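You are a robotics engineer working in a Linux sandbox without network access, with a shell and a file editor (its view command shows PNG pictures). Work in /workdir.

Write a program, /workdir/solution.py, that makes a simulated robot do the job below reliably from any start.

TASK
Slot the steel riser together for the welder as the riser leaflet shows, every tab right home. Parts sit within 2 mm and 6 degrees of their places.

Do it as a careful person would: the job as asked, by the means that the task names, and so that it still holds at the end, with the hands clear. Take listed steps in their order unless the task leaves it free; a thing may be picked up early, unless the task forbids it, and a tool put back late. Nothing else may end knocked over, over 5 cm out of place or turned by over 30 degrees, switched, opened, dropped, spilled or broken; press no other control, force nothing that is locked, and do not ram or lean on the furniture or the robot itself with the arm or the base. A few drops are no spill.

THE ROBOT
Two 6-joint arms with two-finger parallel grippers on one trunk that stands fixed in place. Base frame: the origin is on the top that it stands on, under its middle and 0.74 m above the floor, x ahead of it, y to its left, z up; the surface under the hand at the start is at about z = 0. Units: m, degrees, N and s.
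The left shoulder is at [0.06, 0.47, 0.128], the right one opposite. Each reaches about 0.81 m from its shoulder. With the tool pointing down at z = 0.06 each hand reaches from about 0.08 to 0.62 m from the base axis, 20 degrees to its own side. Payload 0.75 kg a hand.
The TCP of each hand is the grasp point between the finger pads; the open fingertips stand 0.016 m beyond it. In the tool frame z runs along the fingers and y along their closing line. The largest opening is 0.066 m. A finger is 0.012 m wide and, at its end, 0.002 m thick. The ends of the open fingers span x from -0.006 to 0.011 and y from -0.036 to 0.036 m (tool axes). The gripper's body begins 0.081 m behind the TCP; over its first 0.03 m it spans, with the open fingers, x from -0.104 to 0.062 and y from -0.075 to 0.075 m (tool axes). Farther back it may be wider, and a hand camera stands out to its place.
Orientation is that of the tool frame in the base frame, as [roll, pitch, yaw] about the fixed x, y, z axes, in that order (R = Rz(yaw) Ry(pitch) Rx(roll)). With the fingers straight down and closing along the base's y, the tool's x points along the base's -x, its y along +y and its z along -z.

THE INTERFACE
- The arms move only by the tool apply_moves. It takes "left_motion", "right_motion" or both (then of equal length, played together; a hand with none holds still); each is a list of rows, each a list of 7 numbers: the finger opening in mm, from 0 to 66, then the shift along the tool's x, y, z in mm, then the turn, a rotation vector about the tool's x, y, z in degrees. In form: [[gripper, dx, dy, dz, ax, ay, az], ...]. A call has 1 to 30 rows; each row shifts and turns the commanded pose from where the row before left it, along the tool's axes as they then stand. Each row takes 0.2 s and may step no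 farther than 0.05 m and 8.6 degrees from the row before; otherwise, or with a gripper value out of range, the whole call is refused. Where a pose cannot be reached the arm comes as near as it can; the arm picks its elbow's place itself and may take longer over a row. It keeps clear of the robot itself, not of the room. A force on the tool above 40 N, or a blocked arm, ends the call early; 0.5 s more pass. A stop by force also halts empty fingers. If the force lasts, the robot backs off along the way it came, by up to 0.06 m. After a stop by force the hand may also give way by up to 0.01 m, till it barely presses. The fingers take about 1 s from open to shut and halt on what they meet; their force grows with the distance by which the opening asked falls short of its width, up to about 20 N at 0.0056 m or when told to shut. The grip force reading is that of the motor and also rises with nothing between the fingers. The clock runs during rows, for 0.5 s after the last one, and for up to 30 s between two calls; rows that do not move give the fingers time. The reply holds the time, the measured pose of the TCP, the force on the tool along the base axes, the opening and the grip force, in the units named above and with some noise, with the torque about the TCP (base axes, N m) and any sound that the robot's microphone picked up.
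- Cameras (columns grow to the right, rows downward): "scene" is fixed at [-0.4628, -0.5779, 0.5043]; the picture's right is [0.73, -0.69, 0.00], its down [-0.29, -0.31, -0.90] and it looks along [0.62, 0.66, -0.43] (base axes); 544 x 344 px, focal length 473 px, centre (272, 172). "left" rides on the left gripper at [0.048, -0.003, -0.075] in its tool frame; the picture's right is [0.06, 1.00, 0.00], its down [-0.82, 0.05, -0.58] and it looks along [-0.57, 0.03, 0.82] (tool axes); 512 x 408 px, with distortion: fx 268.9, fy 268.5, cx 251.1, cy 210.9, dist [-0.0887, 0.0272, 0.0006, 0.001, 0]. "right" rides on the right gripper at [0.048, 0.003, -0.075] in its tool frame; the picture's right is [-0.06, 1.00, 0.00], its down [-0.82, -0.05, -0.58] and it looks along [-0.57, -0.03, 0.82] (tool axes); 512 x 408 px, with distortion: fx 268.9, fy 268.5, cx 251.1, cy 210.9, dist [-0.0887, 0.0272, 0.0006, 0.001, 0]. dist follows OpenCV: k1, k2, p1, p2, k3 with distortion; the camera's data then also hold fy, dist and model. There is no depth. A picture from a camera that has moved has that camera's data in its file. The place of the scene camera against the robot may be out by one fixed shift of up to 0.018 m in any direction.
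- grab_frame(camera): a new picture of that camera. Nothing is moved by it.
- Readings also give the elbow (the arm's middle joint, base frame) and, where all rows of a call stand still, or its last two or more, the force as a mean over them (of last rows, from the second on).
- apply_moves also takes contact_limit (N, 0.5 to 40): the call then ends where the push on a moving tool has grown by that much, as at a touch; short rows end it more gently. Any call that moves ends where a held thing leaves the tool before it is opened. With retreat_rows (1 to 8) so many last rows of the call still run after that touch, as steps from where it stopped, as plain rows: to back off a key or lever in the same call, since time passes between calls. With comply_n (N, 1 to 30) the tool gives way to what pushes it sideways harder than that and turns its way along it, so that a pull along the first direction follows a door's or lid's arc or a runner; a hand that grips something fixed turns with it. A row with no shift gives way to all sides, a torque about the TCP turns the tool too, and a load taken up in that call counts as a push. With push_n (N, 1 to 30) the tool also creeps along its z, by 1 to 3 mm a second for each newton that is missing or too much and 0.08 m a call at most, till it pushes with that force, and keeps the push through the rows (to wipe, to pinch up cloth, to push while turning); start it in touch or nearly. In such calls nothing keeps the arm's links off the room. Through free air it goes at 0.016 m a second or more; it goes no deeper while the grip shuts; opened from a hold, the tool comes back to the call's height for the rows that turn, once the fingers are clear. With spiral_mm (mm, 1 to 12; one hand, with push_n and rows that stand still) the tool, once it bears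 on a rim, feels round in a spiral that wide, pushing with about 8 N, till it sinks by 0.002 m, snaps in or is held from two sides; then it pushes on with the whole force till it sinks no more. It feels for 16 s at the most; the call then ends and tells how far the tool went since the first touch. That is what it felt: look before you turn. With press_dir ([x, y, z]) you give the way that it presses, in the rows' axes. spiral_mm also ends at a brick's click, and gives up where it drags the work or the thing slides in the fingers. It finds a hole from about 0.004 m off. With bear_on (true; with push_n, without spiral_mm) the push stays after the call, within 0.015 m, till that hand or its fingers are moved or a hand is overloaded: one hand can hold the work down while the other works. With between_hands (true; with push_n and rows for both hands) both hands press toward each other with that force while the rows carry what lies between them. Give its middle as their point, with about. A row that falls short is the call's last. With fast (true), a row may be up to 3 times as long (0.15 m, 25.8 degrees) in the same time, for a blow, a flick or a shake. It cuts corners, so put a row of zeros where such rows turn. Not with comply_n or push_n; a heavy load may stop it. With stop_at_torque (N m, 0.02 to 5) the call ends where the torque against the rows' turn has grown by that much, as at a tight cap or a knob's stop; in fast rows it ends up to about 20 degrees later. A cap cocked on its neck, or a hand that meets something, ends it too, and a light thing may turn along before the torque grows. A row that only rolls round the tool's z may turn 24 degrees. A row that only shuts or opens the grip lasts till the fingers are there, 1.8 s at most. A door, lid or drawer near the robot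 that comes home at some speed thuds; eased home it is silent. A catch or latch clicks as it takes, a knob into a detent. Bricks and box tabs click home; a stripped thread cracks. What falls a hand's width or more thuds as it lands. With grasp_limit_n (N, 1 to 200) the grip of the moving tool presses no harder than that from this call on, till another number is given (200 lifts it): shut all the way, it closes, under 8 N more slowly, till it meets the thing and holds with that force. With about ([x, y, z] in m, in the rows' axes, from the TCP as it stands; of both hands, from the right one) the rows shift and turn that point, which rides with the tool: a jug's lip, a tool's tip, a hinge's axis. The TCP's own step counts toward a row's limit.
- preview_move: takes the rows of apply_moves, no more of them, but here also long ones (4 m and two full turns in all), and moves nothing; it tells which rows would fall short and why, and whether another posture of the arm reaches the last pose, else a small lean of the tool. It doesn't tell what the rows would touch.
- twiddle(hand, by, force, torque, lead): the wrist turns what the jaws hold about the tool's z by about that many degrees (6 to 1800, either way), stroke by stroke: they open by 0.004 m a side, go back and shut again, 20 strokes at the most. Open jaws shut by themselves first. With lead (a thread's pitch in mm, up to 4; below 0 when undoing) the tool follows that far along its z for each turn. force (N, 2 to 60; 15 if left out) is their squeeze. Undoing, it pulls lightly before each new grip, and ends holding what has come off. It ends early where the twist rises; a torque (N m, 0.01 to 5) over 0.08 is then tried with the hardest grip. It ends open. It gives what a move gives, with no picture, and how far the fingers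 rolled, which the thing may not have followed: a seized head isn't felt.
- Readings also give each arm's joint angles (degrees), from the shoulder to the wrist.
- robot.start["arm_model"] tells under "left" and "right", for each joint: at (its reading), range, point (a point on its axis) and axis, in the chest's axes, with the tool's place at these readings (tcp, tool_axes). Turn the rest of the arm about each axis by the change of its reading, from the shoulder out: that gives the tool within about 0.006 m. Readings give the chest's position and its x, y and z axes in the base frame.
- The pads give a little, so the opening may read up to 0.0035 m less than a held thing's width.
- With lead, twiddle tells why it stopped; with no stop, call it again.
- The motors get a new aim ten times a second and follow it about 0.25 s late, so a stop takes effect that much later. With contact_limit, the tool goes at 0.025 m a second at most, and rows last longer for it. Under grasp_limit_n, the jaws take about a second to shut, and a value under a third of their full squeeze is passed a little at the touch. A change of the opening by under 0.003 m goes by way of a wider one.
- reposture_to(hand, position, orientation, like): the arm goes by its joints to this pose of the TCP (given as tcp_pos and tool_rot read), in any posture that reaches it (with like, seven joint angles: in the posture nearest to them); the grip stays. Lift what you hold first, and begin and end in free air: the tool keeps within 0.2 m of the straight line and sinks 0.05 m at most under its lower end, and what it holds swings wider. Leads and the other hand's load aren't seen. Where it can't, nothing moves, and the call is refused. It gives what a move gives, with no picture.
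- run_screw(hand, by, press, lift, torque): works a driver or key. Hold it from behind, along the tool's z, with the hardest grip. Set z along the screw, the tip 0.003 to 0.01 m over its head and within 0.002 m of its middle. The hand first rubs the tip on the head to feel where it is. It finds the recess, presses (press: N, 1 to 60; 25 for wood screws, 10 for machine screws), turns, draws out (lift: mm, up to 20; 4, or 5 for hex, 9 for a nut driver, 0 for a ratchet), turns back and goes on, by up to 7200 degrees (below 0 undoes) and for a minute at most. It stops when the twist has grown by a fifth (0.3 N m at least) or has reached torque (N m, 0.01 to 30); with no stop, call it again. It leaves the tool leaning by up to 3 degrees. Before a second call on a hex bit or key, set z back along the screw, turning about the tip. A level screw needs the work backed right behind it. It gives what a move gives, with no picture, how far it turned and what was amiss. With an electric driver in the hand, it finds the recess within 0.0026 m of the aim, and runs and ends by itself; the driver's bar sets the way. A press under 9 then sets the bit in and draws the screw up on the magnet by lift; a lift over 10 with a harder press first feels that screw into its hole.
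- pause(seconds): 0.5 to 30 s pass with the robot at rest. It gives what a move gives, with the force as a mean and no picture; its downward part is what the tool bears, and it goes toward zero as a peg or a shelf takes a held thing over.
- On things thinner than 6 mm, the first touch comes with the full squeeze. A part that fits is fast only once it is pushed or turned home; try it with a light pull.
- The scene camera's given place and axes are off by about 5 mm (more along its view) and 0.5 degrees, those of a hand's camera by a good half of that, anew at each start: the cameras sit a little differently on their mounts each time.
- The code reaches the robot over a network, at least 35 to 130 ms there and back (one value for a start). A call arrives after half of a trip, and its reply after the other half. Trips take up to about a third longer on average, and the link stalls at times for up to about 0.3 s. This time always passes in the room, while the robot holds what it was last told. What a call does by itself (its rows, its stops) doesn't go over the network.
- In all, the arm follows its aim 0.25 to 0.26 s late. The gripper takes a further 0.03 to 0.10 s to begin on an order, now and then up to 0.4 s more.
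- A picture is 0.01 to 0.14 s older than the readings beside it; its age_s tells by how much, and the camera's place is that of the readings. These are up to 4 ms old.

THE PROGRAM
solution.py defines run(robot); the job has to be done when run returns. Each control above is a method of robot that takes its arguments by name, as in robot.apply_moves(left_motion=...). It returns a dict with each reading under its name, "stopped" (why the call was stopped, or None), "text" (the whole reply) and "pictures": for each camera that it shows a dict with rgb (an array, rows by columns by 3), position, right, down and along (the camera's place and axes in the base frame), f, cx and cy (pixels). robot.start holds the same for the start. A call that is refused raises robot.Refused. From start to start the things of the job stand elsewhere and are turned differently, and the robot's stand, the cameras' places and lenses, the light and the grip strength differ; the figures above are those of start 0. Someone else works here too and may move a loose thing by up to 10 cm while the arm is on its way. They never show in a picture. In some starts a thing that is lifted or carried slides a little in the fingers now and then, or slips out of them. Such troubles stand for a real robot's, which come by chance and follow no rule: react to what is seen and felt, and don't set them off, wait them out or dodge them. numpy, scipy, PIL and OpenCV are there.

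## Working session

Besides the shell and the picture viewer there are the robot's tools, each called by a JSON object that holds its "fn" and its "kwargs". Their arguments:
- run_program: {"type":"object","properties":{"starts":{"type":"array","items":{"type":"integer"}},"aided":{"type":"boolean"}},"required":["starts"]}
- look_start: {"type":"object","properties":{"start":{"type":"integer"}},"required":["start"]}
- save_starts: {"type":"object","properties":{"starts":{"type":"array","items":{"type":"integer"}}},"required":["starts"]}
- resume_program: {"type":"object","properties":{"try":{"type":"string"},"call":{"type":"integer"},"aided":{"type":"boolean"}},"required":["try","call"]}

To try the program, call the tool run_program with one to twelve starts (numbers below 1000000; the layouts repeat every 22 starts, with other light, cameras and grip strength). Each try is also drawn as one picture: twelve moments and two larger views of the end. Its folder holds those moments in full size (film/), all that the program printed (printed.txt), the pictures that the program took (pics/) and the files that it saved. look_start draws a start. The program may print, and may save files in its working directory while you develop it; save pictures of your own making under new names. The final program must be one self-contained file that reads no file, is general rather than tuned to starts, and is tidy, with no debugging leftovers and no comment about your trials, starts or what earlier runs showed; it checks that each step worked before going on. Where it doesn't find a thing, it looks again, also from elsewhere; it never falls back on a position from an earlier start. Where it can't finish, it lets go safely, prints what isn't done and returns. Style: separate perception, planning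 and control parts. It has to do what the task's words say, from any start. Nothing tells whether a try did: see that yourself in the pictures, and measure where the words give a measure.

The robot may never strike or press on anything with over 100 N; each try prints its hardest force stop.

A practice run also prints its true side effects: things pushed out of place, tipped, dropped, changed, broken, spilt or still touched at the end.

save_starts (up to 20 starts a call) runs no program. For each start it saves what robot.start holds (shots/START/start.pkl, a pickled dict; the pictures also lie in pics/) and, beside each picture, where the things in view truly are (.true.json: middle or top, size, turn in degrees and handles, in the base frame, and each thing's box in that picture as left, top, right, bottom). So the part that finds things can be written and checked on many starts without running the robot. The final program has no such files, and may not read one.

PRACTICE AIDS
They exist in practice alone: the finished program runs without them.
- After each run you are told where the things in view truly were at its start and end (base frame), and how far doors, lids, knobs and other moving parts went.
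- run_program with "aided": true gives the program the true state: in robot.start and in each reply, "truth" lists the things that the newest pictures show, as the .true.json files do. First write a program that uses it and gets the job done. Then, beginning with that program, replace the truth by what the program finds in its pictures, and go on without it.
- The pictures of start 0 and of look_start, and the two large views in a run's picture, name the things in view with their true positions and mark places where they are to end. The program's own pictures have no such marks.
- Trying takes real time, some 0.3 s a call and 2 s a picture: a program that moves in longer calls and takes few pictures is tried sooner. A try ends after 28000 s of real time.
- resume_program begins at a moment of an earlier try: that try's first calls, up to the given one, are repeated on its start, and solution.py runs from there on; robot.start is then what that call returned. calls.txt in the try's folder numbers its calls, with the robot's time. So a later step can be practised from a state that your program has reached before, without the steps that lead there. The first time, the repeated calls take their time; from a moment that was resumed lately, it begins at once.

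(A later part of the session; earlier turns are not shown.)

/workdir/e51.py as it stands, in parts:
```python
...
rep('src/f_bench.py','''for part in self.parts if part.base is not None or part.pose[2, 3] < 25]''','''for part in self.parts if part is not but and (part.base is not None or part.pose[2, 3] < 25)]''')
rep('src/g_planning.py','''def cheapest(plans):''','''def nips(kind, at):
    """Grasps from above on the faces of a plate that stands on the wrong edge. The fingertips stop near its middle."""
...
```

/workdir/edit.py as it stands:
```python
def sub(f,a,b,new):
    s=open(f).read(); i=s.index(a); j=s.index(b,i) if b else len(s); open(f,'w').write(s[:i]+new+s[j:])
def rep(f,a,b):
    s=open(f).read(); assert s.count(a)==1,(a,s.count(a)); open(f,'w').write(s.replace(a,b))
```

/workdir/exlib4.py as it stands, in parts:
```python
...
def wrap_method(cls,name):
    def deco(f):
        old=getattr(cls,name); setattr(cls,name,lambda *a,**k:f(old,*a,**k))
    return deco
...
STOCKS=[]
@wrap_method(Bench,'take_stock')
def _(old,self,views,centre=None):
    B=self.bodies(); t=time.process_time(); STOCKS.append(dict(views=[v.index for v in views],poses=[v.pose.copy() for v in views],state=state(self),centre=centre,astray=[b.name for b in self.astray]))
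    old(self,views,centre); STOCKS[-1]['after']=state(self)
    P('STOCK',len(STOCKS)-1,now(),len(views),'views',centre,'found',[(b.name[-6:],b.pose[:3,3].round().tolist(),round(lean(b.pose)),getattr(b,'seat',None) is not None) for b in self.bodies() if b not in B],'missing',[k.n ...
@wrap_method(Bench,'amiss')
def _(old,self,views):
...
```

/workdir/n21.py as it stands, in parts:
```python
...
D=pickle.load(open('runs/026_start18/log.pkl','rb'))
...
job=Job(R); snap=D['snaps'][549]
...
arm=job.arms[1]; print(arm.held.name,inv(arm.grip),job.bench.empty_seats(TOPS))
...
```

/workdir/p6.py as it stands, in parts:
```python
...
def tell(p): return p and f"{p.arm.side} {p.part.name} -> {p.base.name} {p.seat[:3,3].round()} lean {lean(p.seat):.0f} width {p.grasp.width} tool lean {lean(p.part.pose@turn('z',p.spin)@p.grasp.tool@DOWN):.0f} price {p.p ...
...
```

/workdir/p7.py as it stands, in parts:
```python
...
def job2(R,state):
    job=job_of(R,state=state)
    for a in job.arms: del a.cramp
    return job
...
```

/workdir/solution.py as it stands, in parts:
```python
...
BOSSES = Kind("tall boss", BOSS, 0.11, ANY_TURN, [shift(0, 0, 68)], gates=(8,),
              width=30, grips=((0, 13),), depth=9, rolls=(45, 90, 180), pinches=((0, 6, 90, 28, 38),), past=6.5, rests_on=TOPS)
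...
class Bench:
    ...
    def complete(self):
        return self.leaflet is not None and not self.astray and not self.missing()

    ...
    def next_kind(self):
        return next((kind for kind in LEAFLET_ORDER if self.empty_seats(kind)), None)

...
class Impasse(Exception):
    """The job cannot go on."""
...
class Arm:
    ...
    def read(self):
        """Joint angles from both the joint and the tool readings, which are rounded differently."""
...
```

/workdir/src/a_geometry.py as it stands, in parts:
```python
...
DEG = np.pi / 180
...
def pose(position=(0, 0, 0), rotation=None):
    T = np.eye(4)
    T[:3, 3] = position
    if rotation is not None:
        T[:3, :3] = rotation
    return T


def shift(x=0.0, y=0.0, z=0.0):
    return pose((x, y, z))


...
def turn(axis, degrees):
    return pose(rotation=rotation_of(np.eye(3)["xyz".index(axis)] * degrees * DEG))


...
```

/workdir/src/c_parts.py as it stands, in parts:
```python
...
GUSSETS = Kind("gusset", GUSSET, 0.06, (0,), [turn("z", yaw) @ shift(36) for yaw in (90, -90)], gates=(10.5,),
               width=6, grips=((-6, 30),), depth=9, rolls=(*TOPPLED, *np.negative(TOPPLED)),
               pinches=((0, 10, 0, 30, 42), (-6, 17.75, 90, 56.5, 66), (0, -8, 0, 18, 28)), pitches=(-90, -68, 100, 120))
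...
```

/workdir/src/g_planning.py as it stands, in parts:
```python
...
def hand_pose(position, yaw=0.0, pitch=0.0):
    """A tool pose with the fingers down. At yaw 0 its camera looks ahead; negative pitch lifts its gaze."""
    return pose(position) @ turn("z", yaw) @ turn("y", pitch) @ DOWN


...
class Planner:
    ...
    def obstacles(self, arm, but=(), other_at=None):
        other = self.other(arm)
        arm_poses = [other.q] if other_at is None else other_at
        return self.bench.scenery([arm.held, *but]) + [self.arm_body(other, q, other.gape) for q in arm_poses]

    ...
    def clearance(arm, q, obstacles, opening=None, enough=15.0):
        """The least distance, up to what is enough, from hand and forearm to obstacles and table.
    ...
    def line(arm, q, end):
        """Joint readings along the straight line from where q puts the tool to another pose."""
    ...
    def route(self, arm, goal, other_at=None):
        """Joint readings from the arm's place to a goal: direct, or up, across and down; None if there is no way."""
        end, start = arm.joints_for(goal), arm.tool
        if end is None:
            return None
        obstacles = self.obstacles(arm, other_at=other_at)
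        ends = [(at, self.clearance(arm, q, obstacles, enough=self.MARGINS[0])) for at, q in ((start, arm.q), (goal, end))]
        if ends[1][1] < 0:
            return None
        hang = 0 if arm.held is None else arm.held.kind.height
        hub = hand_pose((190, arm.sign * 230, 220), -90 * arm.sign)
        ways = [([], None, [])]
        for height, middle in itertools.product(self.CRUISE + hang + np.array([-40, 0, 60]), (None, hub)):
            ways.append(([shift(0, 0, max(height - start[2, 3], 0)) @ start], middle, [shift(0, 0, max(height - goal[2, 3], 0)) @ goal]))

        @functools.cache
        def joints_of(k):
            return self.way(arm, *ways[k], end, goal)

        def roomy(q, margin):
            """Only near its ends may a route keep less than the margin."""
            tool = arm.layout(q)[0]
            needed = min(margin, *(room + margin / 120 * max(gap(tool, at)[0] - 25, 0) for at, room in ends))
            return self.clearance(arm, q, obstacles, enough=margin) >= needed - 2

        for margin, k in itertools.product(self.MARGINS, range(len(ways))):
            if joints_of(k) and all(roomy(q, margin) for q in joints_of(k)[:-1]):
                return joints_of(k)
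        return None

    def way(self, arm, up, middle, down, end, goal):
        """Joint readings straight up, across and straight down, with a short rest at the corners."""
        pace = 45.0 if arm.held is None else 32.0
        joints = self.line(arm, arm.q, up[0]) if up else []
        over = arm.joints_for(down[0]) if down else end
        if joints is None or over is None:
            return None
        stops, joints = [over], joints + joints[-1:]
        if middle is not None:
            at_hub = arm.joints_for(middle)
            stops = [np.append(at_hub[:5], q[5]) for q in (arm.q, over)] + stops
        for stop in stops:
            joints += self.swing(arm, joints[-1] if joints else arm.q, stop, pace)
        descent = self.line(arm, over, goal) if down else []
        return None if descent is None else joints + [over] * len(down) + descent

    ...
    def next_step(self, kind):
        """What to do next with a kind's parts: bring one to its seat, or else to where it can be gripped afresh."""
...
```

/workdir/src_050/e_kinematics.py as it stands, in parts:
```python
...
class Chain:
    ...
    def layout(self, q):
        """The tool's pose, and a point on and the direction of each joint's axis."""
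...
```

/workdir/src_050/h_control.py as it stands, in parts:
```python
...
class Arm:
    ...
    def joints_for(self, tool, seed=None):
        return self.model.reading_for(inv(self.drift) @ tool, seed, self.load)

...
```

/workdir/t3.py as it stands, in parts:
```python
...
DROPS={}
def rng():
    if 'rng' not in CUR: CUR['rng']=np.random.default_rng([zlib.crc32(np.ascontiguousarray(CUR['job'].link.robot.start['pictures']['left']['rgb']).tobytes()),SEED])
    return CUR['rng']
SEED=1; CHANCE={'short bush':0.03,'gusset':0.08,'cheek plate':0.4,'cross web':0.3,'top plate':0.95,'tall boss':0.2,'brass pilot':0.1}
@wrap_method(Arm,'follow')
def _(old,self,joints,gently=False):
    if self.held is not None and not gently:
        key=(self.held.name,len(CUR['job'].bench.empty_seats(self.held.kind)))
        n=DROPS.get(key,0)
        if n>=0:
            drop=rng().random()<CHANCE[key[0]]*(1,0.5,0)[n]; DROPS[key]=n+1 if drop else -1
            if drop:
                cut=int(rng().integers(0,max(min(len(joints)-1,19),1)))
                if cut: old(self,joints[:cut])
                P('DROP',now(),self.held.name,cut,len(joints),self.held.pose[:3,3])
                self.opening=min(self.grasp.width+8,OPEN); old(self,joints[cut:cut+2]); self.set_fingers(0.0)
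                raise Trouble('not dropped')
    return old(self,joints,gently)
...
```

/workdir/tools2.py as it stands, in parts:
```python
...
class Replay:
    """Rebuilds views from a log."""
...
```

```bash
cd /workdir && cut -c1-250 runs/053_start170/ex.txt
```

```text
RESUMED 049_start170 547 [array([0. , 0. , 0.2]), array([ 0. , -0.1, -0.1])]
STOCK 0 [1227s #564] 7 views [205.6 -54.7  11.9] found [('gusset', [188.0, -57.0, 17.0], 119, False)] missing [] cpu 57
PICK [1259s #673] gusset right [187.9 -56.6  17.4] seat table [ 267.9 -300.9   17.2] lean 0 width 6 price 29
  look 0 [1279s #675] 0.67 0.67 h2 cam 1.7 moved (-0.3 -0.0 -1.0 | 0.0 -0.1 0.1) cpu 0.1
    creep -2.0,1.1,2.5/0.5 0.5,-0.1,2.5/0.5 -0.4,-0.2,0.2/0.5
  look 1 [1281s #679] 0.71 0.71 h2 cam 0.7 moved (-0.1 0.2 -0.4 | 0.1 0.2 -0.2) cpu 0.1
    creep -0.0,0.0,0.8/0.5 -0.1,0.2,1.1/0.5 0.2,0.0,0.5/0.5 -0.1,0.2,1.3/0.5 0.0,0.1,0.8/0.6 -0.4,-0.5,0.8/0.5 -0.4,-0.5,1.2/0.5 -0.4,-0.4,-1.1/0.5
  take [1289s #688] width 5.1 (-0.4 0.0 -1.1 | 0.0 0.1 0.0)
    creep 0.5,1.0,1.0/0.6 0.4,0.8,0.4/0.2 -0.1,-0.1,-0.5/0.2
SETDOWN [1292s #692] [ 267.9 -300.9   17.2] 113.65730753516489
    creep -0.5,1.1,0.9/0.3 -1.1,0.4,1.4/0.3 0.1,0.5,1.0/0.3
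    sink False -0.2,-0.2,7.9f2 -0.2,0.1,5.3f-0 -0.3,-0.3,3.2f-0 0.0,0.4,0.2f-1
    sink True 0.6,-0.4,5.5f1 0.5,-0.4,4.5f5 0.6,-0.1,4.3f11 0.9,0.1,4.3f12
    creep 0.2,1.7,1.3/0.7 0.9,0.3,-0.6/0.4 0.7,-0.6,-0.7/0.4
STOCK 1 [1326s #719] 4 views [ 280.  -290.    10.1] found [('gusset', [265.0, -300.0, 2.0], 90, False)] missing [] cpu 44
PICK [1390s #785] gusset right [ 265.5 -299.6    2.1] seat table [  -8.6 -213.6    3. ] lean 35 width 56.5 price 73
  look 2 [1396s #787] 0.84 0.84 h2 cam 1.1 moved (2.2 -0.2 -1.2 | -1.0 -0.5 3.9) cpu 0.1
    creep -0.7,-0.5,1.4/0.8 1.1,-1.5,1.9/0.3 0.4,-1.5,1.2/0.2 -0.4,-0.3,-0.4/0.1
  look 3 [1399s #792] 0.80 0.80 h2 cam 0.7 moved (-0.7 0.3 -0.0 | 0.2 0.3 0.9) cpu 0.1
    creep 1.2,0.2,1.1/0.4 0.1,-0.2,0.7/0.4 0.4,-0.2,1.0/0.4 0.2,-0.6,0.3/0.4 0.9,-0.7,0.7/0.5 0.2,0.3,-0.1/0.5
  take [1406s #799] width 55.8 (0.0 0.0 -0.1 | 0.0 -0.2 0.0)
    creep -2.3,-0.5,-0.5/0.6 0.3,-0.2,-1.0/0.2 0.1,0.4,-0.6/0.3
SETDOWN [1409s #803] [  -8.6 -213.6    3. ] 90.0
    creep 0.3,0.3,0.9/0.6 0.4,-0.0,1.2/0.6 0.8,-0.3,1.5/0.5
    sink False 0.6,0.1,7.4f-0 -0.0,0.1,5.2f1 -0.2,0.5,3.1f0 -0.0,-0.1,-0.3f-0
    sink True -0.0,-0.5,5.6f1 -0.5,-0.2,5.0f7 -0.5,-0.3,4.9f9 -0.6,-0.3,4.8f15
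    creep -1.6,-0.1,-1.0/0.1 -1.1,-0.7,-0.9/0.3 -1.1,0.4,-1.1/0.3
PICK [1428s #821] gusset right [  -8.6 -213.6    3. ] seat sole plate [  0. -36.   0.] lean 40 width 30 price 32
TROUBLE [1428s #821] the right hand has no way to its goal
    creep -1.5,0.1,-0.3/0.2 -0.6,-0.2,-0.5/0.2 -0.3,-0.9,-1.1/0.2
PICK [1442s #826] gusset right [  -8.6 -213.6    3. ] seat sole plate [  0. -36.   0.] lean 50 width 30 price 39
TROUBLE [1442s #826] the right hand has no way to its goal
    creep -1.5,-0.2,-0.4/0.2 -0.7,-0.4,-0.4/0.3 -0.6,-0.6,-0.9/0.4
PICK [1454s #832] gusset right [  -8.6 -213.6    3. ] seat bush rack [-62.   2.  16.] lean 40 width 30 price 58
TROUBLE [1454s #832] the right hand has no way to its goal
    creep -1.4,-0.3,0.2/0.3 -0.2,-0.2,-1.7/0.3 -0.4,-0.4,-0.5/0.3
PICK [1471s #837] gusset right [  -8.6 -213.6    3. ] seat sole plate [  0. -36.   0.] lean 40 width 30 price 62
TROUBLE [1471s #837] the right hand has no way to its goal
PICK [1481s #838] gusset right [  -8.6 -213.6    3. ] seat bush rack [-62.   2.  16.] lean 40 width 30 price 88
TROUBLE [1481s #838] the right hand has no way to its goal
END [1495s #839] real 808
```

```bash
cd /workdir && cat p6.py | head -30; cat > r16.py <<'E'
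from q9 import *
np.set_printoptions(legacy='1.25',precision=1,suppress=True)
R=Replay('runs/053_start170'); snaps=R.D['snaps']; print(sorted(snaps))
for call in (821,):
    s=snaps[call]; job=job2(R,s['state'])
    for a,t in zip(job.arms,s['arms']): a.q=t['q']; a.model.errors=t['errors']; a.opening=t['opening']
    pl=job.planner; plan=pl.next_step(GUSSETS); print(tell(plan)); arm=plan.arm
    tool=plan.part.pose@turn('z',plan.spin)@plan.grasp.tool; goal=tool@shift(0,0,-65); arm.opening=plan.grasp.opening
    print('start',arm.tool[:3,3],arm.q/DEG,'goal',goal[:3,3],arm.joints_for(goal)/DEG,'at part',arm.joints_for(tool)/DEG, 'seeded',arm.joints_for(goal,arm.joints_for(tool))/DEG)
    print(arm.chain.limits/DEG)
    end=arm.joints_for(goal); obs=pl.obstacles(arm); start=arm.tool
    print('ends',pl.clearance(arm,arm.q,obs,enough=26),pl.clearance(arm,end,obs,enough=26))
    hub = hand_pose((190, arm.sign * 230, 220), -90 * arm.sign)
    ways = [([], None, [])]
    for height, middle in itertools.product(150 + np.array([-40, 0, 60]), (None, hub)):
        ways.append(([shift(0, 0, max(height - start[2, 3], 0)) @ start], middle, [shift(0, 0, max(height - goal[2, 3], 0)) @ goal]))
    for w in ways:
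        J=pl.way(arm,*w,end,goal)
        print(w[0] and w[0][0][2,3],w[1] is not None, J and [round(pl.clearance(arm,q,obs,enough=26)) for q in J], w[0] and pl.line(arm,arm.q,w[0][0]) is None, w[2] and arm.joints_for(w[2][0]) is None)
E
python3 r16.py; sed -n '/^class Chain/,/^class Calibration/p' src/e_kinematics.py
```

```text
from p3 import *
import time
class Fake:
    Refused=Exception
    def __init__(s,start): s.start=start
def job_of(R,snap=None,state=None):
    job=Job(Fake(R.start)); S=R.D['snaps'][snap or max(R.D['snaps'])]
    job.bench.__dict__.update(bench_of(state or S['state']).__dict__)
    for a,s in zip(job.arms,S['arms']):
        a.model.errors=s['errors'].copy(); a.q=a.aim=s['q']; a.cramp=lambda *a:0
    return job
def tell(p): return p and f"{p.arm.side} {p.part.name} -> {p.base.name} {p.seat[:3,3].round()} lean {lean(p.seat):.0f} width {p.grasp.width} tool lean {lean(p.part.pose@turn('z',p.spin)@p.grasp.tool@DOWN):.0f} price {p.price:.0f}"
if __name__=='__main__':
  for run,i in (('031_start18',1),('031_start13',4)):
    R=Replay('runs/'+run); job=job_of(R,state=R.D['stocks'][i]['after']); t=time.time()
    print(run,tell(job.planner.next_step(job.bench.next_kind())),round(time.time()-t))
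  R=Replay('runs/031_start0')
  for i in (6,7,8,11,12):
    b,views,c=stock_of(R,i); b.take_stock(views,c)
    print(i,[(p.name,p.middle.round(),round(lean(p.pose))) for p in b.parts if p.seat is None])
    if b.spare(BOSSES):
        job=job_of(R); job.bench.__dict__.update(b.__dict__); job.bench.parts=[Part(KINDS[p.name],p.pose,p.base) if 0 else p for p in b.parts]
[547, 673, 692, 710, 785, 803, 821, 826, 832, 837, 838]
right gusset -> sole plate [  0. -36.   0.] lean 0 width 30 tool lean 40 price 32
start [   0.4 -181.6   55.9] [  83.1   16.2  113.    29.1   82.2 -146.4] goal [ -47.  -167.8   64.7] [114.6  26.1  94.2  -7.9  98.  -12. ] at part [113.1  25.7 107.   -8.8  85.8 -11. ] seeded [114.6  26.1  94.2  -7.9  98.  -12. ]
[[-175.  175.]
 [-104.   70.]
 [   2.  178.]
 [-175.  175.]
 [-105.  126.]
 [-175.  175.]]
ends 22.4351016902595 26
[] False [25, 25, 23, 21, 19, 18, 8, 0, -4, -5, -5, -3, 3, 7, 14, 25, 26] [] []
110.0 False [26, 26, 26, 26, 26, 26, 26, 26, 26, 15, 2, -7, -7, -7, -5, 0, 9, 17, 26, 26, 26, 26] False False
110.0 True [26, 26, 26, 26, 26, 26, 26, 26, 26, 26, 26, 26, 26, 26, 26, 26, 26, 26, 26, 26, 26, 26, 26, 26, 26, 26, 26, 26, 26, 26, 26, 26, 1, -18, -11, 26, 26, 26, 26] False False
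150.0 False [26, 26, 26, 26, 26, 26, 26, 26, 26, 26, 26, 25, 12, 0, -9, -10, -7, -5, 2, 11, 24, 24, 26, 26, 26, 26] False False
150.0 True [26, 26, 26, 26, 26, 26, 26, 26, 26, 26, 26, 26, 26, 26, 26, 26, 26, 26, 26, 26, 26, 26, 26, 26, 26, 26, 26, 26, 26, 26, 26, 26, 26, 26, 8, -13, -14, 24, 24, 26, 26, 26, 26] False False
210.0 False [26, 26, 26, 26, 26, 26, 26, 26, 26, 26, 26, 26, 26, 26, 26, 14, 3, -7, -14, -9, -6, 0, 11, 11, 15, 21, 25, 26, 26, 26] False False
210.0 True [26, 26, 26, 26, 26, 26, 26, 26, 26, 26, 26, 26, 26, 26, 26, 26, 26, 26, 26, 26, 26, 26, 26, 26, 26, 26, 26, 26, 26, 26, 26, 26, 26, 26, 26, 26, 19, -7, -2, 11, 11, 15, 21, 25, 26, 26, 26] False False
class Chain:
    """The joints of one arm as its motors see them."""

    def __init__(self, model, chest):
        self.moving = [k for k, (low, high) in enumerate(model["range"]) if high > low]
        self.at = np.array(model["at"])[self.moving] * DEG
        self.limits = np.array(model["range"])[self.moving] * DEG
        self.points = np.array(model["point"])[self.moving] * 1000 + chest
        self.axes = unit(np.array(model["axis"])[self.moving])
        axes = Rotation.from_matrix(np.array(model["tool_axes"]).T).as_matrix()
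        self.tool = pose(np.array(model["tcp"]) * 1000 + chest, axes)

    def layout(self, q):
        """The tool's pose, and a point on and the direction of each joint's axis."""
        T, points, axes = np.eye(4), [], []
        for point, axis, angle in zip(self.points, self.axes, q - self.at):
            R = rotation_of(axis * angle)
            T = T @ pose(point - R @ point, R)
            points.append(apply(T, point))
            axes.append(T[:3, :3] @ axis)
        return T @ self.tool, np.array(points), np.array(axes)

    def forward(self, q):
        return self.layout(q)[0]

    def jacobian(self, q):
        tool, points, axes = self.layout(q)
        return tool, np.vstack([(np.cross(axes, tool[:3, 3] - points) @ tool[:3, :3]).T, (axes @ tool[:3, :3]).T])

    def inverse(self, T, seed):
        """Joint angles near the seed that give a pose, or None."""
        q = np.array(seed, float)
        for _ in range(40):
            tool, J = self.jacobian(q)
            step = np.linalg.lstsq(J, to_twist(inv(tool) @ T), rcond=None)[0]
            if np.abs(step).max() < 1e-5:
                return q + step
            q += step * min(1.0, 0.35 / np.abs(step).max())
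        return None

    def posture(self, T):
        """The joint angles for a pose with the elbow up and the wrist unflipped, or None."""
        wrist = (T @ inv(self.tool) @ pose(self.points[4]))[:3, 3] - self.points[1]
        if np.linalg.norm(wrist) > np.linalg.norm(np.diff(self.points[[1, 2, 4]], axis=0), axis=1).sum() - 12:
            return None
        seed = np.array([0, 10, 70, 0, 90, 0]) * DEG
        ahead = self.layout(seed)[1][4] - self.points[1]
        seed[0] = self.axes[0, 2] * wrap((np.arctan2(wrist[1], wrist[0]) - np.arctan2(ahead[1], ahead[0])) / DEG) * DEG
        tool, J = self.jacobian(seed)
        seed[5] = J[5, 5] * heading(inv(tool) @ T) * DEG
        q = self.inverse(T, seed)
        return None if q is None else wrap(q, 2 * np.pi)

    def allows(self, q, margin=2 * DEG):
        return q is not None and bool(np.all((q > self.limits[:, 0] + margin) & (q < self.limits[:, 1] - margin)))

    def gravity(self, q, load):
        """Rough torques (N m) of the links' weight and a load (kg) about the joints."""
        tool, points, axes = self.layout(q)
        centres = np.array([(points[1] + points[2]) / 2, (points[2] + points[4]) / 2, apply(tool, (5, 0, -110)), tool[:3, 3]])
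        masses = np.array([0.8, 0.7, 0.9, load]) * (np.array([1, 2, 5, 5]) >= np.arange(6)[:, None])
        return 9.81e-3 * np.einsum("jm,jmk,jk->j", masses, np.cross(centres - points[:, None], -UP), axes)


class ArmModel:
    """A chain with its errors: joint zeros, sag under weight, the foot's place and the camera's seat."""

    SIGMA = np.concatenate([np.full(6, 3 * DEG), np.array([0.01, 0.1, 0.15, 0.5, 0.3, 0.01]) * DEG, [2.0, 2.0, 1.0], spread((2, 2, 4.5), 0.3)])

    def __init__(self, chain, mount):
        self.chain, self.mount = chain, mount
        self.errors = np.zeros(len(self.SIGMA))

    @property
    def seat(self):
        """The camera's pose in the tool frame."""
        return self.mount @ from_twist(self.errors[15:])

    def bend(self, q, load):
        return self.errors[:6] + self.errors[6:12] * self.chain.gravity(q, load)

    def tool(self, q, load=0.0):
        return pose(self.errors[12:15]) @ self.chain.forward(q + self.bend(q, load))

    def camera(self, q, load=0.0):
        """The camera's pose and how its twist changes with the errors."""
        tool, J = self.chain.jacobian(q + self.bend(q, load))
        camera = pose(self.errors[12:15]) @ tool @ self.seat
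        J = adjoint(inv(self.seat)) @ J
        return camera, np.hstack([J, J * self.chain.gravity(q, load), np.vstack([camera[:3, :3].T, np.zeros((3, 3))]), np.eye(6)])

    def reading_for(self, tool, seed=None, load=0.0):
        """The joint readings at which the tool truly has a pose, or None if it is out of reach."""
        tool = pose(-self.errors[12:15]) @ tool
        q = self.chain.posture(tool) if seed is None else self.chain.inverse(tool, seed)
        if q is not None:
            q = q - self.bend(q - self.errors[:6], load)
        return q if self.chain.allows(q) else None


class Calibration:
```

```bash
cd /workdir && grep -c "no way to its goal" runs/04[3-9]*/ex.txt | grep -v ":0"; cat > e52.py <<'E'
from edit import *
sub('src/g_planning.py','''        ways = [([], None, [])]
''','''        @functools.cache
        def joints_of''','''        ways = [([], None, [])]
        for pull, height, middle in itertools.product((0, 90), self.CRUISE + hang + np.array([-40, 0, 60]), (None, hub)):
            up, down = (shift(0, np.clip(arm.sign * 260 - at[1, 3], -pull, pull), max(height - at[2, 3], 0)) @ at for at in (start, goal))
            ways.append(([up], middle, [down]))

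''')
rep('src/g_planning.py','''"""Joint readings from the arm's place to a goal: direct, or up, across and down; None if there is no way."""''','''"""Joint readings from the arm's place to a goal, or None if there is no way.

        A route is direct, or goes up, across and down; if need be, on a slant that pulls the hand away from the mast.
        """''')
rep('src/g_planning.py','''"""Joint readings straight up, across and straight down, with a short rest at the corners."""''','''"""Joint readings up along a line, across, and down along a line, with a short rest at the corners."""''')
E
python3 e52.py; cat >> r16.py <<'E'
    t=time.time(); J=pl.route(arm,goal); print('route',J and [round(pl.clearance(arm,q,obs,enough=26)) for q in J],time.time()-t)
    if J: print([arm.layout(q)[0][:3,3].round().tolist() for q in J])
E
python3 r16.py | tail -2; sed -n '/def route/,/def hands/p' src/g_planning.py
```

```text
runs/044_start141/ex.txt:2
route [26, 26, 26, 26, 26, 26, 26, 26, 26, 26, 26, 26, 26, 26, 26, 26, 26, 26, 26, 26, 26, 26, 26, 26, 26, 26, 26] 1.1725611686706543
[[0.0, -201.0, 69.0], [0.0, -221.0, 83.0], [0.0, -240.0, 96.0], [0.0, -260.0, 110.0], [0.0, -260.0, 110.0], [-2.0, -262.0, 109.0], [-4.0, -264.0, 108.0], [-7.0, -265.0, 107.0], [-9.0, -266.0, 106.0], [-11.0, -267.0, 106.0], [-13.0, -267.0, 105.0], [-15.0, -268.0, 105.0], [-17.0, -268.0, 105.0], [-20.0, -267.0, 105.0], [-22.0, -267.0, 105.0], [-25.0, -266.0, 105.0], [-28.0, -265.0, 106.0], [-31.0, -264.0, 106.0], [-35.0, -262.0, 107.0], [-38.0, -261.0, 108.0], [-42.0, -259.0, 109.0], [-47.0, -258.0, 110.0], [-47.0, -258.0, 110.0], [-47.0, -235.0, 99.0], [-47.0, -213.0, 87.0], [-47.0, -190.0, 76.0], [-47.0, -168.0, 65.0]]
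    def route(self, arm, goal, other_at=None):
        """Joint readings from the arm's place to a goal, or None if there is no way.

        A route is direct, or goes up, across and down; if need be, on a slant that pulls the hand away from the mast.
        """
        end, start = arm.joints_for(goal), arm.tool
        if end is None:
            return None
        obstacles = self.obstacles(arm, other_at=other_at)
        ends = [(at, self.clearance(arm, q, obstacles, enough=self.MARGINS[0])) for at, q in ((start, arm.q), (goal, end))]
        if ends[1][1] < 0:
            return None
        hang = 0 if arm.held is None else arm.held.kind.height
        hub = hand_pose((190, arm.sign * 230, 220), -90 * arm.sign)
        ways = [([], None, [])]
        for pull, height, middle in itertools.product((0, 90), self.CRUISE + hang + np.array([-40, 0, 60]), (None, hub)):
            up, down = (shift(0, np.clip(arm.sign * 260 - at[1, 3], -pull, pull), max(height - at[2, 3], 0)) @ at for at in (start, goal))
            ways.append(([up], middle, [down]))

        @functools.cache
        def joints_of(k):
            return self.way(arm, *ways[k], end, goal)

        def roomy(q, margin):
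            """Only near its ends may a route keep less than the margin."""
            tool = arm.layout(q)[0]
            needed = min(margin, *(room + margin / 120 * max(gap(tool, at)[0] - 25, 0) for at, room in ends))
            return self.clearance(arm, q, obstacles, enough=margin) >= needed - 2

        for margin, k in itertools.product(self.MARGINS, range(len(ways))):
            if joints_of(k) and all(roomy(q, margin) for q in joints_of(k)[:-1]):
                return joints_of(k)
        return None

    def way(self, arm, up, middle, down, end, goal):
        """Joint readings up along a line, across, and down along a line, with a short rest at the corners."""
        pace = 45.0 if arm.held is None else 32.0
        joints = self.line(arm, arm.q, up[0]) if up else []
        over = arm.joints_for(down[0]) if down else end
        if joints is None or over is None:
            return None
        stops, joints = [over], joints + joints[-1:]
        if middle is not None:
            at_hub = arm.joints_for(middle)
            stops = [np.append(at_hub[:5], q[5]) for q in (arm.q, over)] + stops
        for stop in stops:
            joints += self.swing(arm, joints[-1] if joints else arm.q, stop, pace)
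        descent = self.line(arm, over, goal) if down else []
        return None if descent is None else joints + [over] * len(down) + descent

    def hands(self, arm, tools, opening):
```

```bash
cd /workdir && cat > e53.py <<'E'
from edit import *
sub('src/g_planning.py','''        hub = hand_pose((190, arm.sign * 230, 220), -90 * arm.sign)
''','''        def roomy(q, margin):''','''        hub = hand_pose((190, arm.sign * 230, 220), -90 * arm.sign)
        ways = [(0, False), *itertools.product(self.CRUISE + hang + np.array([-40, 0, 60]), (False, True))]

        @functools.cache
        def joints_of(pull, height, by_hub):
            up, down = (shift(0, np.clip(arm.sign * 260 - at[1, 3], -pull, pull), max(height - at[2, 3], 0)) @ at for at in (start, goal))
            return self.way(arm, [up] * bool(height), hub if by_hub else None, [down] * bool(height), end, goal)

''')
sub('src/g_planning.py','''        for margin, k in itertools.product(self.MARGINS, range(len(ways))):''','''        return None

    def way(''','''        for pull, margin, way in itertools.product((0, 90), self.MARGINS, ways):
            joints = joints_of(pull, *way)
            if joints and all(roomy(q, margin) for q in joints[:-1]):
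                return joints
''')
E
python3 e53.py; python3 r16.py | tail -2 | cut -c1-200; tail -1 runs/051_start202/ex.txt
python3 - <<'E'
s=open('/workdir/t3.py').read()
s=s.replace("SEED=1; CHANCE={'short bush':0.03,'gusset':0.08,'cheek plate':0.4,'cross web':0.3,'top plate':0.95,'tall boss':0.2,'brass pilot':0.1}","SEED=2; CHANCE={'short bush':0.03,'gusset':0.3,'cheek plate':0.3,'cross web':0.25,'top plate':0.4,'tall boss':0.08,'brass pilot':0.08}")
s=s.replace("    if self.held is not None and not gently:\n","    if self.held is not None and (not gently or (CUR.get('tag','').startswith('pick') and rng().random()<0.6)):\n")
s=s.replace("n=DROPS.get(key,0)\n        if n>=0:","n=DROPS.get(key,0)\n        if n==0:")
s=s.replace("cut=int(rng().integers(0,max(min(len(joints)-1,19),1)))\n                if cut: old(self,joints[:cut])","cut=int(rng().integers(0,max(min(len(joints)-(not gently),12),1)))+int(gently)\n                if cut: old(self,joints[:cut],gently)")
s=s.replace("old(self,joints[cut:cut+2])","old(self,joints[cut:cut+2] or joints[-1:]*2)")
s+='''
@wrap_method(Bench,'take_stock')
def _(old,self,*a):
    if time.time()-T0>850: raise Impasse('practice cutoff')
    return old(self,*a)
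'''
open('/workdir/t6.py','w').write(s)
E
sed -n 8,26p t6.py; cat src/*.py exlib4.py t6.py > solution.py; python3 -m py_compile solution.py
```

```text
route [26, 26, 26, 26, 26, 26, 26, 26, 26, 26, 26, 26, 26, 26, 26, 26, 26, 26, 26, 26, 26, 26, 26, 26, 26, 26, 26] 1.974581241607666
[[0.0, -201.0, 69.0], [0.0, -221.0, 83.0], [0.0, -240.0, 96.0], [0.0, -260.0, 110.0], [0.0, -260.0, 110.0], [-2.0, -262.0, 109.0], [-4.0, -264.0, 108.0], [-7.0, -265.0, 107.0], [-9.0, -266.0, 106.0], 
END [801s #700] real 835
@wrap_method(Arm,'follow')
def _(old,self,joints,gently=False):
    if self.held is not None and (not gently or (CUR.get('tag','').startswith('pick') and rng().random()<0.6)):
        key=(self.held.name,len(CUR['job'].bench.empty_seats(self.held.kind)))
        n=DROPS.get(key,0)
        if n==0:
            drop=rng().random()<CHANCE[key[0]]*(1,0.5,0)[n]; DROPS[key]=n+1 if drop else -1
            if drop:
                cut=int(rng().integers(0,max(min(len(joints)-(not gently),12),1)))+int(gently)
                if cut: old(self,joints[:cut],gently)
                P('DROP',now(),self.held.name,cut,len(joints),self.held.pose[:3,3])
                self.opening=min(self.grasp.width+8,OPEN); old(self,joints[cut:cut+2] or joints[-1:]*2); self.set_fingers(0.0)
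                raise Trouble('not dropped')
    return old(self,joints,gently)
@wrap_method(Job,'tour')
def _(old,self,looks):
    v=old(self,looks)
    T={}
    for w in v:
```

```bash
cd /workdir && sed -i 's/time.time()-T0>850/time.time()-T0>1450/' t6.py && cat >> t6.py <<'E'
@wrap_method(Job,'advance')
def _(old,self):
    if self.surveyed and self.bench.next_kind() is BOSSES and self.bench.complete(): raise Impasse('practice end, top plate home')
    if time.time()-T0>1600: raise Impasse('practice cutoff')
    return old(self)
E
cat src/*.py exlib4.py t6.py > solution.py; python3 -m py_compile solution.py
```

```text
(no output)
```

{"fn": "run_program", "kwargs": {"starts": [175,176,177,178,179,180,181,182], "aided": true}}

```text
start 175: the program ran to its end; ended at 877 s after 722 calls; force stops 0; side effects: none; picture: runs/054_start175/film.png
truly, at the start (base frame, m): cheek plate middle [0.09, 0.34, 0.045], turned 21.0 degrees; cross web middle [0.123, 0.254, 0.04], turned 21.0 degrees; tabbed gusset middle [0.112, -0.093, 0.034], turned 1.0 degrees; short bush middle [0.01, 0.087, 0.011], turned -138.0 degrees; cheek plate middle [0.106, 0.297, 0.045], turned 21.0 degrees; cross web middle [0.139, 0.211, 0.04], turned 21.0 degrees; tabbed gusset middle [0.113, -0.139, 0.034], turned 1.0 degrees; short bush middle [-0.011, -0.266, 0.011], turned -119.0 degrees; slotted top plate middle [0.177, -0.138, 0.021], turned -89.0 degrees; tall boss middle [-0.028, -0.205, 0.014], turned 51.0 degrees; brass pilot middle [0.115, -0.322, 0.02], turned 129.0 degrees; riser leaflet middle [0.391, 0.067, 0.133], turned -87.0 degrees; slotted sole plate middle [0.13, 0.05, 0.006], turned -90.0 degrees; red guide post middle [0.436, -0.438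, 0.043], turned -90.0 degrees; blue heel post middle [0.328, -0.438, 0.027], turned -90.0 degrees; plate rack middle [0.115, 0.275, 0.008], turned -69.0 degrees
truly, at the end (base frame, m): cheek plate middle [0.147, 0.05, 0.041], turned 90.0 degrees; cross web middle [0.13, 0.08, 0.036], turned 0.0 degrees; tabbed gusset middle [0.166, 0.05, 0.03], turned 0.0 degrees; short bush middle [0.13, 0.124, 0.013], turned -121.0 degrees; cheek plate middle [0.113, 0.05, 0.041], turned 90.0 degrees; cross web middle [0.13, 0.02, 0.036], turned 0.0 degrees; tabbed gusset middle [0.094, 0.05, 0.03], turned -180.0 degrees; short bush middle [0.13, -0.024, 0.013], turned -125.0 degrees; slotted top plate middle [0.13, 0.051, 0.076], turned -90.0 degrees; tall boss middle [-0.028, -0.205, 0.014], turned 51.0 degrees; brass pilot middle [0.115, -0.322, 0.02], turned 129.0 degrees; bush rack middle [0.112, -0.155, 0.009], turned -89.0 degrees; plate rack middle [0.114, 0.277, 0.008], turned -70.0 degrees; black rest button middle [0.274, -0.438, 0.023], turned -90.0 degrees; blue heel post middle [0.328, -0.438, 0.027], turned -90.0 degrees; black rest button middle [0.328, -0.492, 0.023], turned -90.0 degrees
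Giving up: practice end, top plate home.
Not fitted: tall boss, brass pilot.

start 176: the program ran to its end; ended at 1017 s after 753 calls; force stops 0; side effects: none; picture: runs/054_start176/film.png
truly, at the start (base frame, m): cheek plate middle [0.107, 0.336, 0.045], turned 20.0 degrees; cross web middle [0.138, 0.25, 0.04], turned 20.0 degrees; tabbed gusset middle [0.132, -0.113, 0.034], turned 0.0 degrees; short bush middle [-0.005, -0.214, 0.011], turned 165.0 degrees; cheek plate middle [0.122, 0.293, 0.045], turned 20.0 degrees; cross web middle [0.154, 0.206, 0.04], turned 20.0 degrees; tabbed gusset middle [0.132, -0.159, 0.034], turned 0.0 degrees; short bush middle [-0.013, -0.124, 0.011], turned 166.0 degrees; slotted top plate middle [0.196, -0.159, 0.021], turned -90.0 degrees; tall boss middle [0.316, -0.312, 0.014], turned 169.0 degrees; brass pilot middle [0.264, -0.102, 0.02], turned 85.0 degrees; riser leaflet middle [0.402, -0.012, 0.133], turned -94.0 degrees; bush rack middle [0.13, -0.175, 0.009], turned -90.0 degrees; slotted sole plate middle [0.13, 0.05, 0.006], turned -90.0 degrees; plate rack middle [0.13, 0.271, 0.008], turned -70.0 degrees; blue heel post middle [0.328, -0.438, 0.027], turned -90.0 degrees
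truly, at the end (base frame, m): cheek plate middle [0.147, 0.051, 0.041], turned 90.0 degrees; cross web middle [0.13, 0.021, 0.036], turned 0.0 degrees; tabbed gusset middle [0.094, 0.051, 0.03], turned -180.0 degrees; short bush middle [0.13, 0.125, 0.013], turned 121.0 degrees; cheek plate middle [0.113, 0.051, 0.041], turned 90.0 degrees; cross web middle [0.15, 0.212, 0.04], turned 19.0 degrees; tabbed gusset middle [0.166, 0.051, 0.03], turned 0.0 degrees; short bush middle [0.13, -0.024, 0.013], turned 123.0 degrees; slotted top plate middle [0.196, -0.159, 0.021], turned -90.0 degrees; tall boss middle [0.316, -0.312, 0.014], turned 169.0 degrees; brass pilot middle [0.264, -0.102, 0.02], turned 85.0 degrees; plate rack middle [0.129, 0.275, 0.008], turned -71.0 degrees; bush rack middle [0.13, -0.175, 0.009], turned -90.0 degrees; black rest button middle [0.274, -0.438, 0.023], turned -90.0 degrees; blue heel post middle [0.328, -0.438, 0.027], turned -90.0 degrees; slotted sole plate middle [0.13, 0.05, 0.006], turned -90.0 degrees
Giving up: practice cutoff.
Not fitted: cross web, top plate, tall boss, brass pilot.

start 177: the program ran to its end; ended at 938 s after 759 calls; force stops 0; side effects: none; picture: runs/054_start177/film.png
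truly, at the start (base frame, m): cheek plate middle [0.141, 0.346, 0.045], turned -23.0 degrees; cross web middle [0.105, 0.262, 0.04], turned -23.0 degrees; tabbed gusset middle [0.125, -0.109, 0.034], turned -3.0 degrees; short bush middle [0.352, -0.298, 0.011], turned -31.0 degrees; cheek plate middle [0.123, 0.304, 0.045], turned -23.0 degrees; cross web middle [0.086, 0.22, 0.04], turned -23.0 degrees; short bush middle [0.168, -0.375, 0.011], turned 123.0 degrees; slotted top plate middle [0.186, -0.158, 0.021], turned -93.0 degrees; tall boss middle [-0.023, -0.172, 0.014], turned 29.0 degrees; brass pilot middle [0.253, 0.117, 0.02], turned -179.0 degrees; red guide post middle [0.436, -0.438, 0.043], turned -90.0 degrees; blue heel post middle [0.382, -0.492, 0.027], turned -90.0 degrees; red guide post middle [0.436, -0.546, 0.043], turned -90.0 degrees; blue heel post middle [0.328, -0.438, 0.027], turned -90.0 degrees; black rest button middle [0.328, -0.492, 0.023], turned -90.0 degrees; blue heel post middle [0.382, -0.546, 0.027], turned -90.0 degrees
truly, at the end (base frame, m): cheek plate middle [0.113, 0.05, 0.041], turned -90.0 degrees; cross web middle [0.13, 0.08, 0.036], turned 0.0 degrees; tabbed gusset middle [0.094, 0.05, 0.03], turned -180.0 degrees; short bush middle [0.13, -0.024, 0.013], turned 21.0 degrees; cheek plate middle [0.147, 0.05, 0.041], turned -90.0 degrees; cross web middle [0.13, 0.02, 0.036], turned 0.0 degrees; tabbed gusset middle [0.166, 0.05, 0.03], turned 0.0 degrees; short bush middle [0.13, 0.124, 0.013], turned 28.0 degrees; slotted top plate middle [0.13, 0.05, 0.076], turned -90.0 degrees; tall boss middle [-0.023, -0.172, 0.014], turned 29.0 degrees; brass pilot middle [0.253, 0.117, 0.02], turned -179.0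 degrees; bush rack middle [0.12, -0.171, 0.009], turned -93.0 degrees; plate rack middle [0.114, 0.284, 0.008], turned -113.0 degrees; black rest button middle [0.274, -0.438, 0.023], turned -90.0 degrees; blue heel post middle [0.328, -0.438, 0.027], turned -90.0 degrees; brass locating pin middle [0.274, -0.492, 0.03], turned -90.0 degrees
Giving up: practice end, top plate home.
Not fitted: tall boss, brass pilot.

start 178: the program ran to its end; ended at 803 s after 715 calls; force stops 0; side effects: none; picture: runs/054_start178/film.png
truly, at the start (base frame, m): cheek plate middle [0.161, 0.358, 0.045], turned 14.0 degrees; cross web middle [0.184, 0.268, 0.04], turned 14.0 degrees; tabbed gusset middle [0.132, -0.113, 0.034], turned 0.0 degrees; short bush middle [0.024, 0.133, 0.011], turned -25.0 degrees; cheek plate middle [0.173, 0.313, 0.045], turned 14.0 degrees; cross web middle [0.195, 0.224, 0.04], turned 14.0 degrees; tabbed gusset middle [0.132, -0.159, 0.034], turned 0.0 degrees; short bush middle [0.015, -0.345, 0.011], turned 115.0 degrees; slotted top plate middle [0.196, -0.159, 0.021], turned -90.0 degrees; tall boss middle [0.139, -0.339, 0.014], turned -159.0 degrees; brass pilot middle [0.343, -0.337, 0.02], turned 166.0 degrees; riser leaflet middle [0.378, 0.092, 0.133], turned -90.0 degrees; bush rack middle [0.13, -0.175, 0.009], turned -90.0 degrees; slotted sole plate middle [0.13, 0.05, 0.006], turned -90.0 degrees; plate rack middle [0.178, 0.291, 0.008], turned -76.0 degrees; blue heel post middle [0.328, -0.438, 0.027], turned -90.0 degrees
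truly, at the end (base frame, m): cheek plate middle [0.113, 0.05, 0.041], turned -90.0 degrees; cross web middle [0.13, 0.02, 0.036], turned 0.0 degrees; tabbed gusset middle [0.094, 0.05, 0.03], turned -179.0 degrees; short bush middle [0.13, 0.124, 0.013], turned -20.0 degrees; cheek plate middle [0.147, 0.05, 0.041], turned -90.0 degrees; cross web middle [0.13, 0.08, 0.036], turned 0.0 degrees; tabbed gusset middle [0.166, 0.05, 0.03], turned 0.0 degrees; short bush middle [0.13, -0.024, 0.013], turned 8.0 degrees; slotted top plate middle [0.13, 0.05, 0.076], turned -91.0 degrees; tall boss middle [0.139, -0.339, 0.014], turned -159.0 degrees; brass pilot middle [0.343, -0.337, 0.02], turned 166.0 degrees; plate rack middle [0.178, 0.293, 0.008], turned -76.0 degrees; bush rack middle [0.13, -0.176, 0.009], turned -90.0 degrees; black rest button middle [0.274, -0.438, 0.023], turned -90.0 degrees; riser leaflet middle [0.378, 0.092, 0.133], turned -90.0 degrees; slotted sole plate middle [0.13, 0.05, 0.006], turned -90.0 degrees
Giving up: practice end, top plate home.
Not fitted: tall boss, brass pilot.

start 179: the program ran to its end; ended at 805 s after 668 calls; force stops 0; side effects: none; picture: runs/054_start179/film.png
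truly, at the start (base frame, m): cheek plate middle [0.189, 0.338, 0.045], turned -6.0 degrees; cross web middle [0.179, 0.247, 0.04], turned -6.0 degrees; tabbed gusset middle [0.113, -0.12, 0.034], turned 4.0 degrees; short bush middle [0.23, 0.076, 0.011], turned 144.0 degrees; cheek plate middle [0.184, 0.292, 0.045], turned -6.0 degrees; cross web middle [0.174, 0.201, 0.04], turned -6.0 degrees; tabbed gusset middle [0.116, -0.166, 0.034], turned 4.0 degrees; short bush middle [0.169, -0.252, 0.016], turned 14.0 degrees; slotted top plate middle [0.18, -0.162, 0.021], turned -86.0 degrees; tall boss middle [0.243, -0.027, 0.014], turned 3.0 degrees; brass pilot middle [0.258, -0.071, 0.02], turned 147.0 degrees; riser leaflet middle [0.395, 0.061, 0.133], turned -87.0 degrees; plate rack middle [0.181, 0.27, 0.008], turned -96.0 degrees; slotted sole plate middle [0.13, 0.05, 0.006], turned -90.0 degrees; bush rack middle [0.115, -0.182, 0.009], turned -86.0 degrees; blue heel post middle [0.328, -0.438, 0.027], turned -90.0 degrees
truly, at the end (base frame, m): cheek plate middle [0.147, 0.05, 0.041], turned -90.0 degrees; cross web middle [0.13, 0.02, 0.036], turned 0.0 degrees; tabbed gusset middle [0.166, 0.05, 0.03], turned 0.0 degrees; short bush middle [0.13, 0.124, 0.013], turned 136.0 degrees; cheek plate middle [0.113, 0.05, 0.041], turned -90.0 degrees; cross web middle [0.13, 0.08, 0.036], turned 0.0 degrees; tabbed gusset middle [0.094, 0.05, 0.03], turned -180.0 degrees; short bush middle [0.13, -0.024, 0.013], turned 30.0 degrees; slotted top plate middle [0.13, 0.05, 0.076], turned -91.0 degrees; tall boss middle [0.243, -0.027, 0.014], turned 3.0 degrees; brass pilot middle [0.258, -0.071, 0.02], turned 147.0 degrees; plate rack middle [0.181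, 0.271, 0.008], turned -96.0 degrees; bush rack middle [0.115, -0.182, 0.009], turned -86.0 degrees; black rest button middle [0.274, -0.438, 0.023], turned -90.0 degrees; slotted sole plate middle [0.13, 0.05, 0.006], turned -90.0 degrees; blue heel post middle [0.328, -0.438, 0.027], turned -90.0 degrees
Giving up: practice end, top plate home.
Not fitted: tall boss, brass pilot.

start 180: the program ran to its end; ended at 744 s after 633 calls; force stops 0; side effects: none; picture: runs/054_start180/film.png
truly, at the start (base frame, m): cheek plate middle [0.139, 0.34, 0.045], turned 12.0 degrees; cross web middle [0.159, 0.25, 0.04], turned 12.0 degrees; tabbed gusset middle [0.102, -0.111, 0.034], turned 1.0 degrees; short bush middle [0.018, 0.219, 0.011], turned -52.0 degrees; cheek plate middle [0.149, 0.295, 0.045], turned 12.0 degrees; cross web middle [0.168, 0.205, 0.04], turned 12.0 degrees; tabbed gusset middle [0.103, -0.157, 0.034], turned 1.0 degrees; short bush middle [-0.001, -0.294, 0.011], turned 72.0 degrees; slotted top plate middle [0.167, -0.157, 0.021], turned -89.0 degrees; tall boss middle [0.241, -0.186, 0.014], turned -67.0 degrees; brass pilot middle [0.236, 0.028, 0.02], turned 152.0 degrees; riser leaflet middle [0.386, 0.018, 0.133], turned -92.0 degrees; slotted sole plate middle [0.13, 0.05, 0.006], turned -90.0 degrees; bush rack middle [0.101, -0.173, 0.009], turned -89.0 degrees; plate rack middle [0.154, 0.272, 0.008], turned -78.0 degrees
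truly, at the end (base frame, m): cheek plate middle [0.113, 0.05, 0.041], turned -90.0 degrees; cross web middle [0.13, 0.02, 0.036], turned 0.0 degrees; tabbed gusset middle [0.094, 0.05, 0.03], turned -179.0 degrees; short bush middle [0.13, 0.124, 0.013], turned -39.0 degrees; cheek plate middle [0.147, 0.05, 0.041], turned -90.0 degrees; cross web middle [0.13, 0.08, 0.036], turned 0.0 degrees; tabbed gusset middle [0.166, 0.05, 0.03], turned 0.0 degrees; short bush middle [0.13, -0.024, 0.013], turned 37.0 degrees; slotted top plate middle [0.13, 0.051, 0.076], turned -90.0 degrees; tall boss middle [0.241, -0.186, 0.014], turned -67.0 degrees; brass pilot middle [0.236, 0.028, 0.02], turned 152.0 degrees; bush rack middle [0.101, -0.174, 0.009], turned -89.0 degrees; plate rack middle [0.151, 0.278, 0.008], turned -78.0 degrees; black rest button middle [0.274, -0.438, 0.023], turned -90.0 degrees; blue heel post middle [0.328, -0.438, 0.027], turned -90.0 degrees; black rest button middle [0.328, -0.492, 0.023], turned -90.0 degrees
Giving up: practice end, top plate home.
Not fitted: tall boss, brass pilot.

start 181: the program ran to its end; ended at 512 s after 306 calls; force stops 0; side effects: none; picture: runs/054_start181/film.png
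truly, at the start (base frame, m): cheek plate middle [0.165, 0.355, 0.045], turned 11.0 degrees; cross web middle [0.182, 0.265, 0.04], turned 11.0 degrees; tabbed gusset middle [0.132, -0.113, 0.034], turned 0.0 degrees; short bush middle [-0.001, -0.174, 0.011], turned -91.0 degrees; cheek plate middle [0.173, 0.31, 0.045], turned 11.0 degrees; cross web middle [0.19, 0.219, 0.04], turned 11.0 degrees; tabbed gusset middle [0.132, -0.159, 0.034], turned 0.0 degrees; slotted top plate middle [0.196, -0.159, 0.021], turned -90.0 degrees; brass pilot middle [0.192, -0.253, 0.025], turned -156.0 degrees; riser leaflet middle [0.394, 0.075, 0.133], turned -94.0 degrees; bush rack middle [0.13, -0.175, 0.009], turned -90.0 degrees; slotted sole plate middle [0.13, 0.05, 0.006], turned -90.0 degrees; plate rack middle [0.178, 0.287, 0.008], turned -79.0 degrees; blue heel post middle [0.328, -0.438, 0.027], turned -90.0 degrees; black rest button middle [0.274, -0.438, 0.023], turned -90.0 degrees; red guide post middle [0.436, -0.438, 0.043], turned -90.0 degrees
truly, at the end (base frame, m): cheek plate middle [0.165, 0.355, 0.045], turned 11.0 degrees; cross web middle [0.182, 0.265, 0.04], turned 11.0 degrees; tabbed gusset middle [0.166, 0.05, 0.03], turned 0.0 degrees; short bush middle [0.13, -0.024, 0.013], turned -105.0 degrees; cheek plate middle [0.173, 0.31, 0.045], turned 11.0 degrees; cross web middle [0.19, 0.219, 0.04], turned 11.0 degrees; tabbed gusset middle [0.143, -0.083, 0.006], turned 77.0 degrees; short bush middle [0.13, 0.124, 0.013], turned -85.0 degrees; slotted top plate middle [0.197, -0.159, 0.021], turned -92.0 degrees; tall boss middle [0.175, -0.321, 0.014], turned -50.0 degrees; brass pilot middle [0.192, -0.253, 0.025], turned -156.0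 degrees; plate rack middle [0.178, 0.287, 0.008], turned -79.0 degrees; bush rack middle [0.13, -0.175, 0.009], turned -90.0 degrees; black rest button middle [0.274, -0.438, 0.023], turned -90.0 degrees; slotted sole plate middle [0.13, 0.05, 0.006], turned -90.0 degrees; blue heel post middle [0.328, -0.438, 0.027], turned -90.0 degrees
Giving up: no gusset can be brought to its seat.
Not fitted: gusset, cheek plate, cheek plate, cross web, cross web, top plate, tall boss, brass pilot.

start 182: the program ran to its end; ended at 985 s after 866 calls; force stops 6, the hardest at 40 N; side effects: none; picture: runs/054_start182/film.png
truly, at the start (base frame, m): cheek plate middle [0.125, 0.291, 0.045], turned -7.0 degrees; cross web middle [0.113, 0.2, 0.04], turned -7.0 degrees; tabbed gusset middle [0.102, -0.147, 0.034], turned 3.0 degrees; short bush middle [-0.035, -0.249, 0.011], turned 129.0 degrees; cheek plate middle [0.119, 0.246, 0.045], turned -7.0 degrees; cross web middle [0.108, 0.154, 0.04], turned -7.0 degrees; tabbed gusset middle [0.104, -0.193, 0.034], turned 3.0 degrees; short bush middle [0.343, -0.348, 0.011], turned -54.0 degrees; slotted top plate middle [0.168, -0.19, 0.021], turned -87.0 degrees; tall boss middle [0.223, -0.342, 0.014], turned -49.0 degrees; brass pilot middle [0.237, -0.106, 0.02], turned 142.0 degrees; riser leaflet middle [0.372, -0.001, 0.133], turned -91.0 degrees; slotted sole plate middle [0.13, 0.0, 0.006], turned -90.0 degrees; bush rack middle [0.103, -0.209, 0.009], turned -87.0 degrees; plate rack middle [0.116, 0.223, 0.008], turned -97.0 degrees; black rest button middle [0.274, -0.488, 0.023], turned -90.0 degrees
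truly, at the end (base frame, m): cheek plate middle [0.113, 0.0, 0.041], turned -90.0 degrees; cross web middle [0.13, 0.03, 0.036], turned 0.0 degrees; tabbed gusset middle [0.094, 0.0, 0.03], turned 180.0 degrees; short bush middle [0.13, 0.074, 0.013], turned -134.0 degrees; cheek plate middle [0.147, 0.001, 0.041], turned -90.0 degrees; cross web middle [0.129, -0.03, 0.036], turned 0.0 degrees; tabbed gusset middle [0.166, 0.0, 0.03], turned 0.0 degrees; short bush middle [0.13, -0.074, 0.013], turned -1.0 degrees; slotted top plate middle [0.272, 0.298, 0.004], turned 5.0 degrees; tall boss middle [0.223, -0.342, 0.014], turned -49.0 degrees; brass pilot middle [0.237, -0.106, 0.02], turned 142.0 degrees; plate rack middle [0.116, 0.227, 0.008], turned -97.0 degrees; bush rack middle [0.102, -0.208, 0.009], turned -88.0 degrees; black rest button middle [0.274, -0.488, 0.023], turned -90.0 degrees; slotted sole plate middle [0.13, 0.0, 0.006], turned -90.0 degrees; blue heel post middle [0.328, -0.488, 0.027], turned -90.0 degrees
Giving up: practice cutoff.
Not fitted: top plate, tall boss, brass pilot.
```

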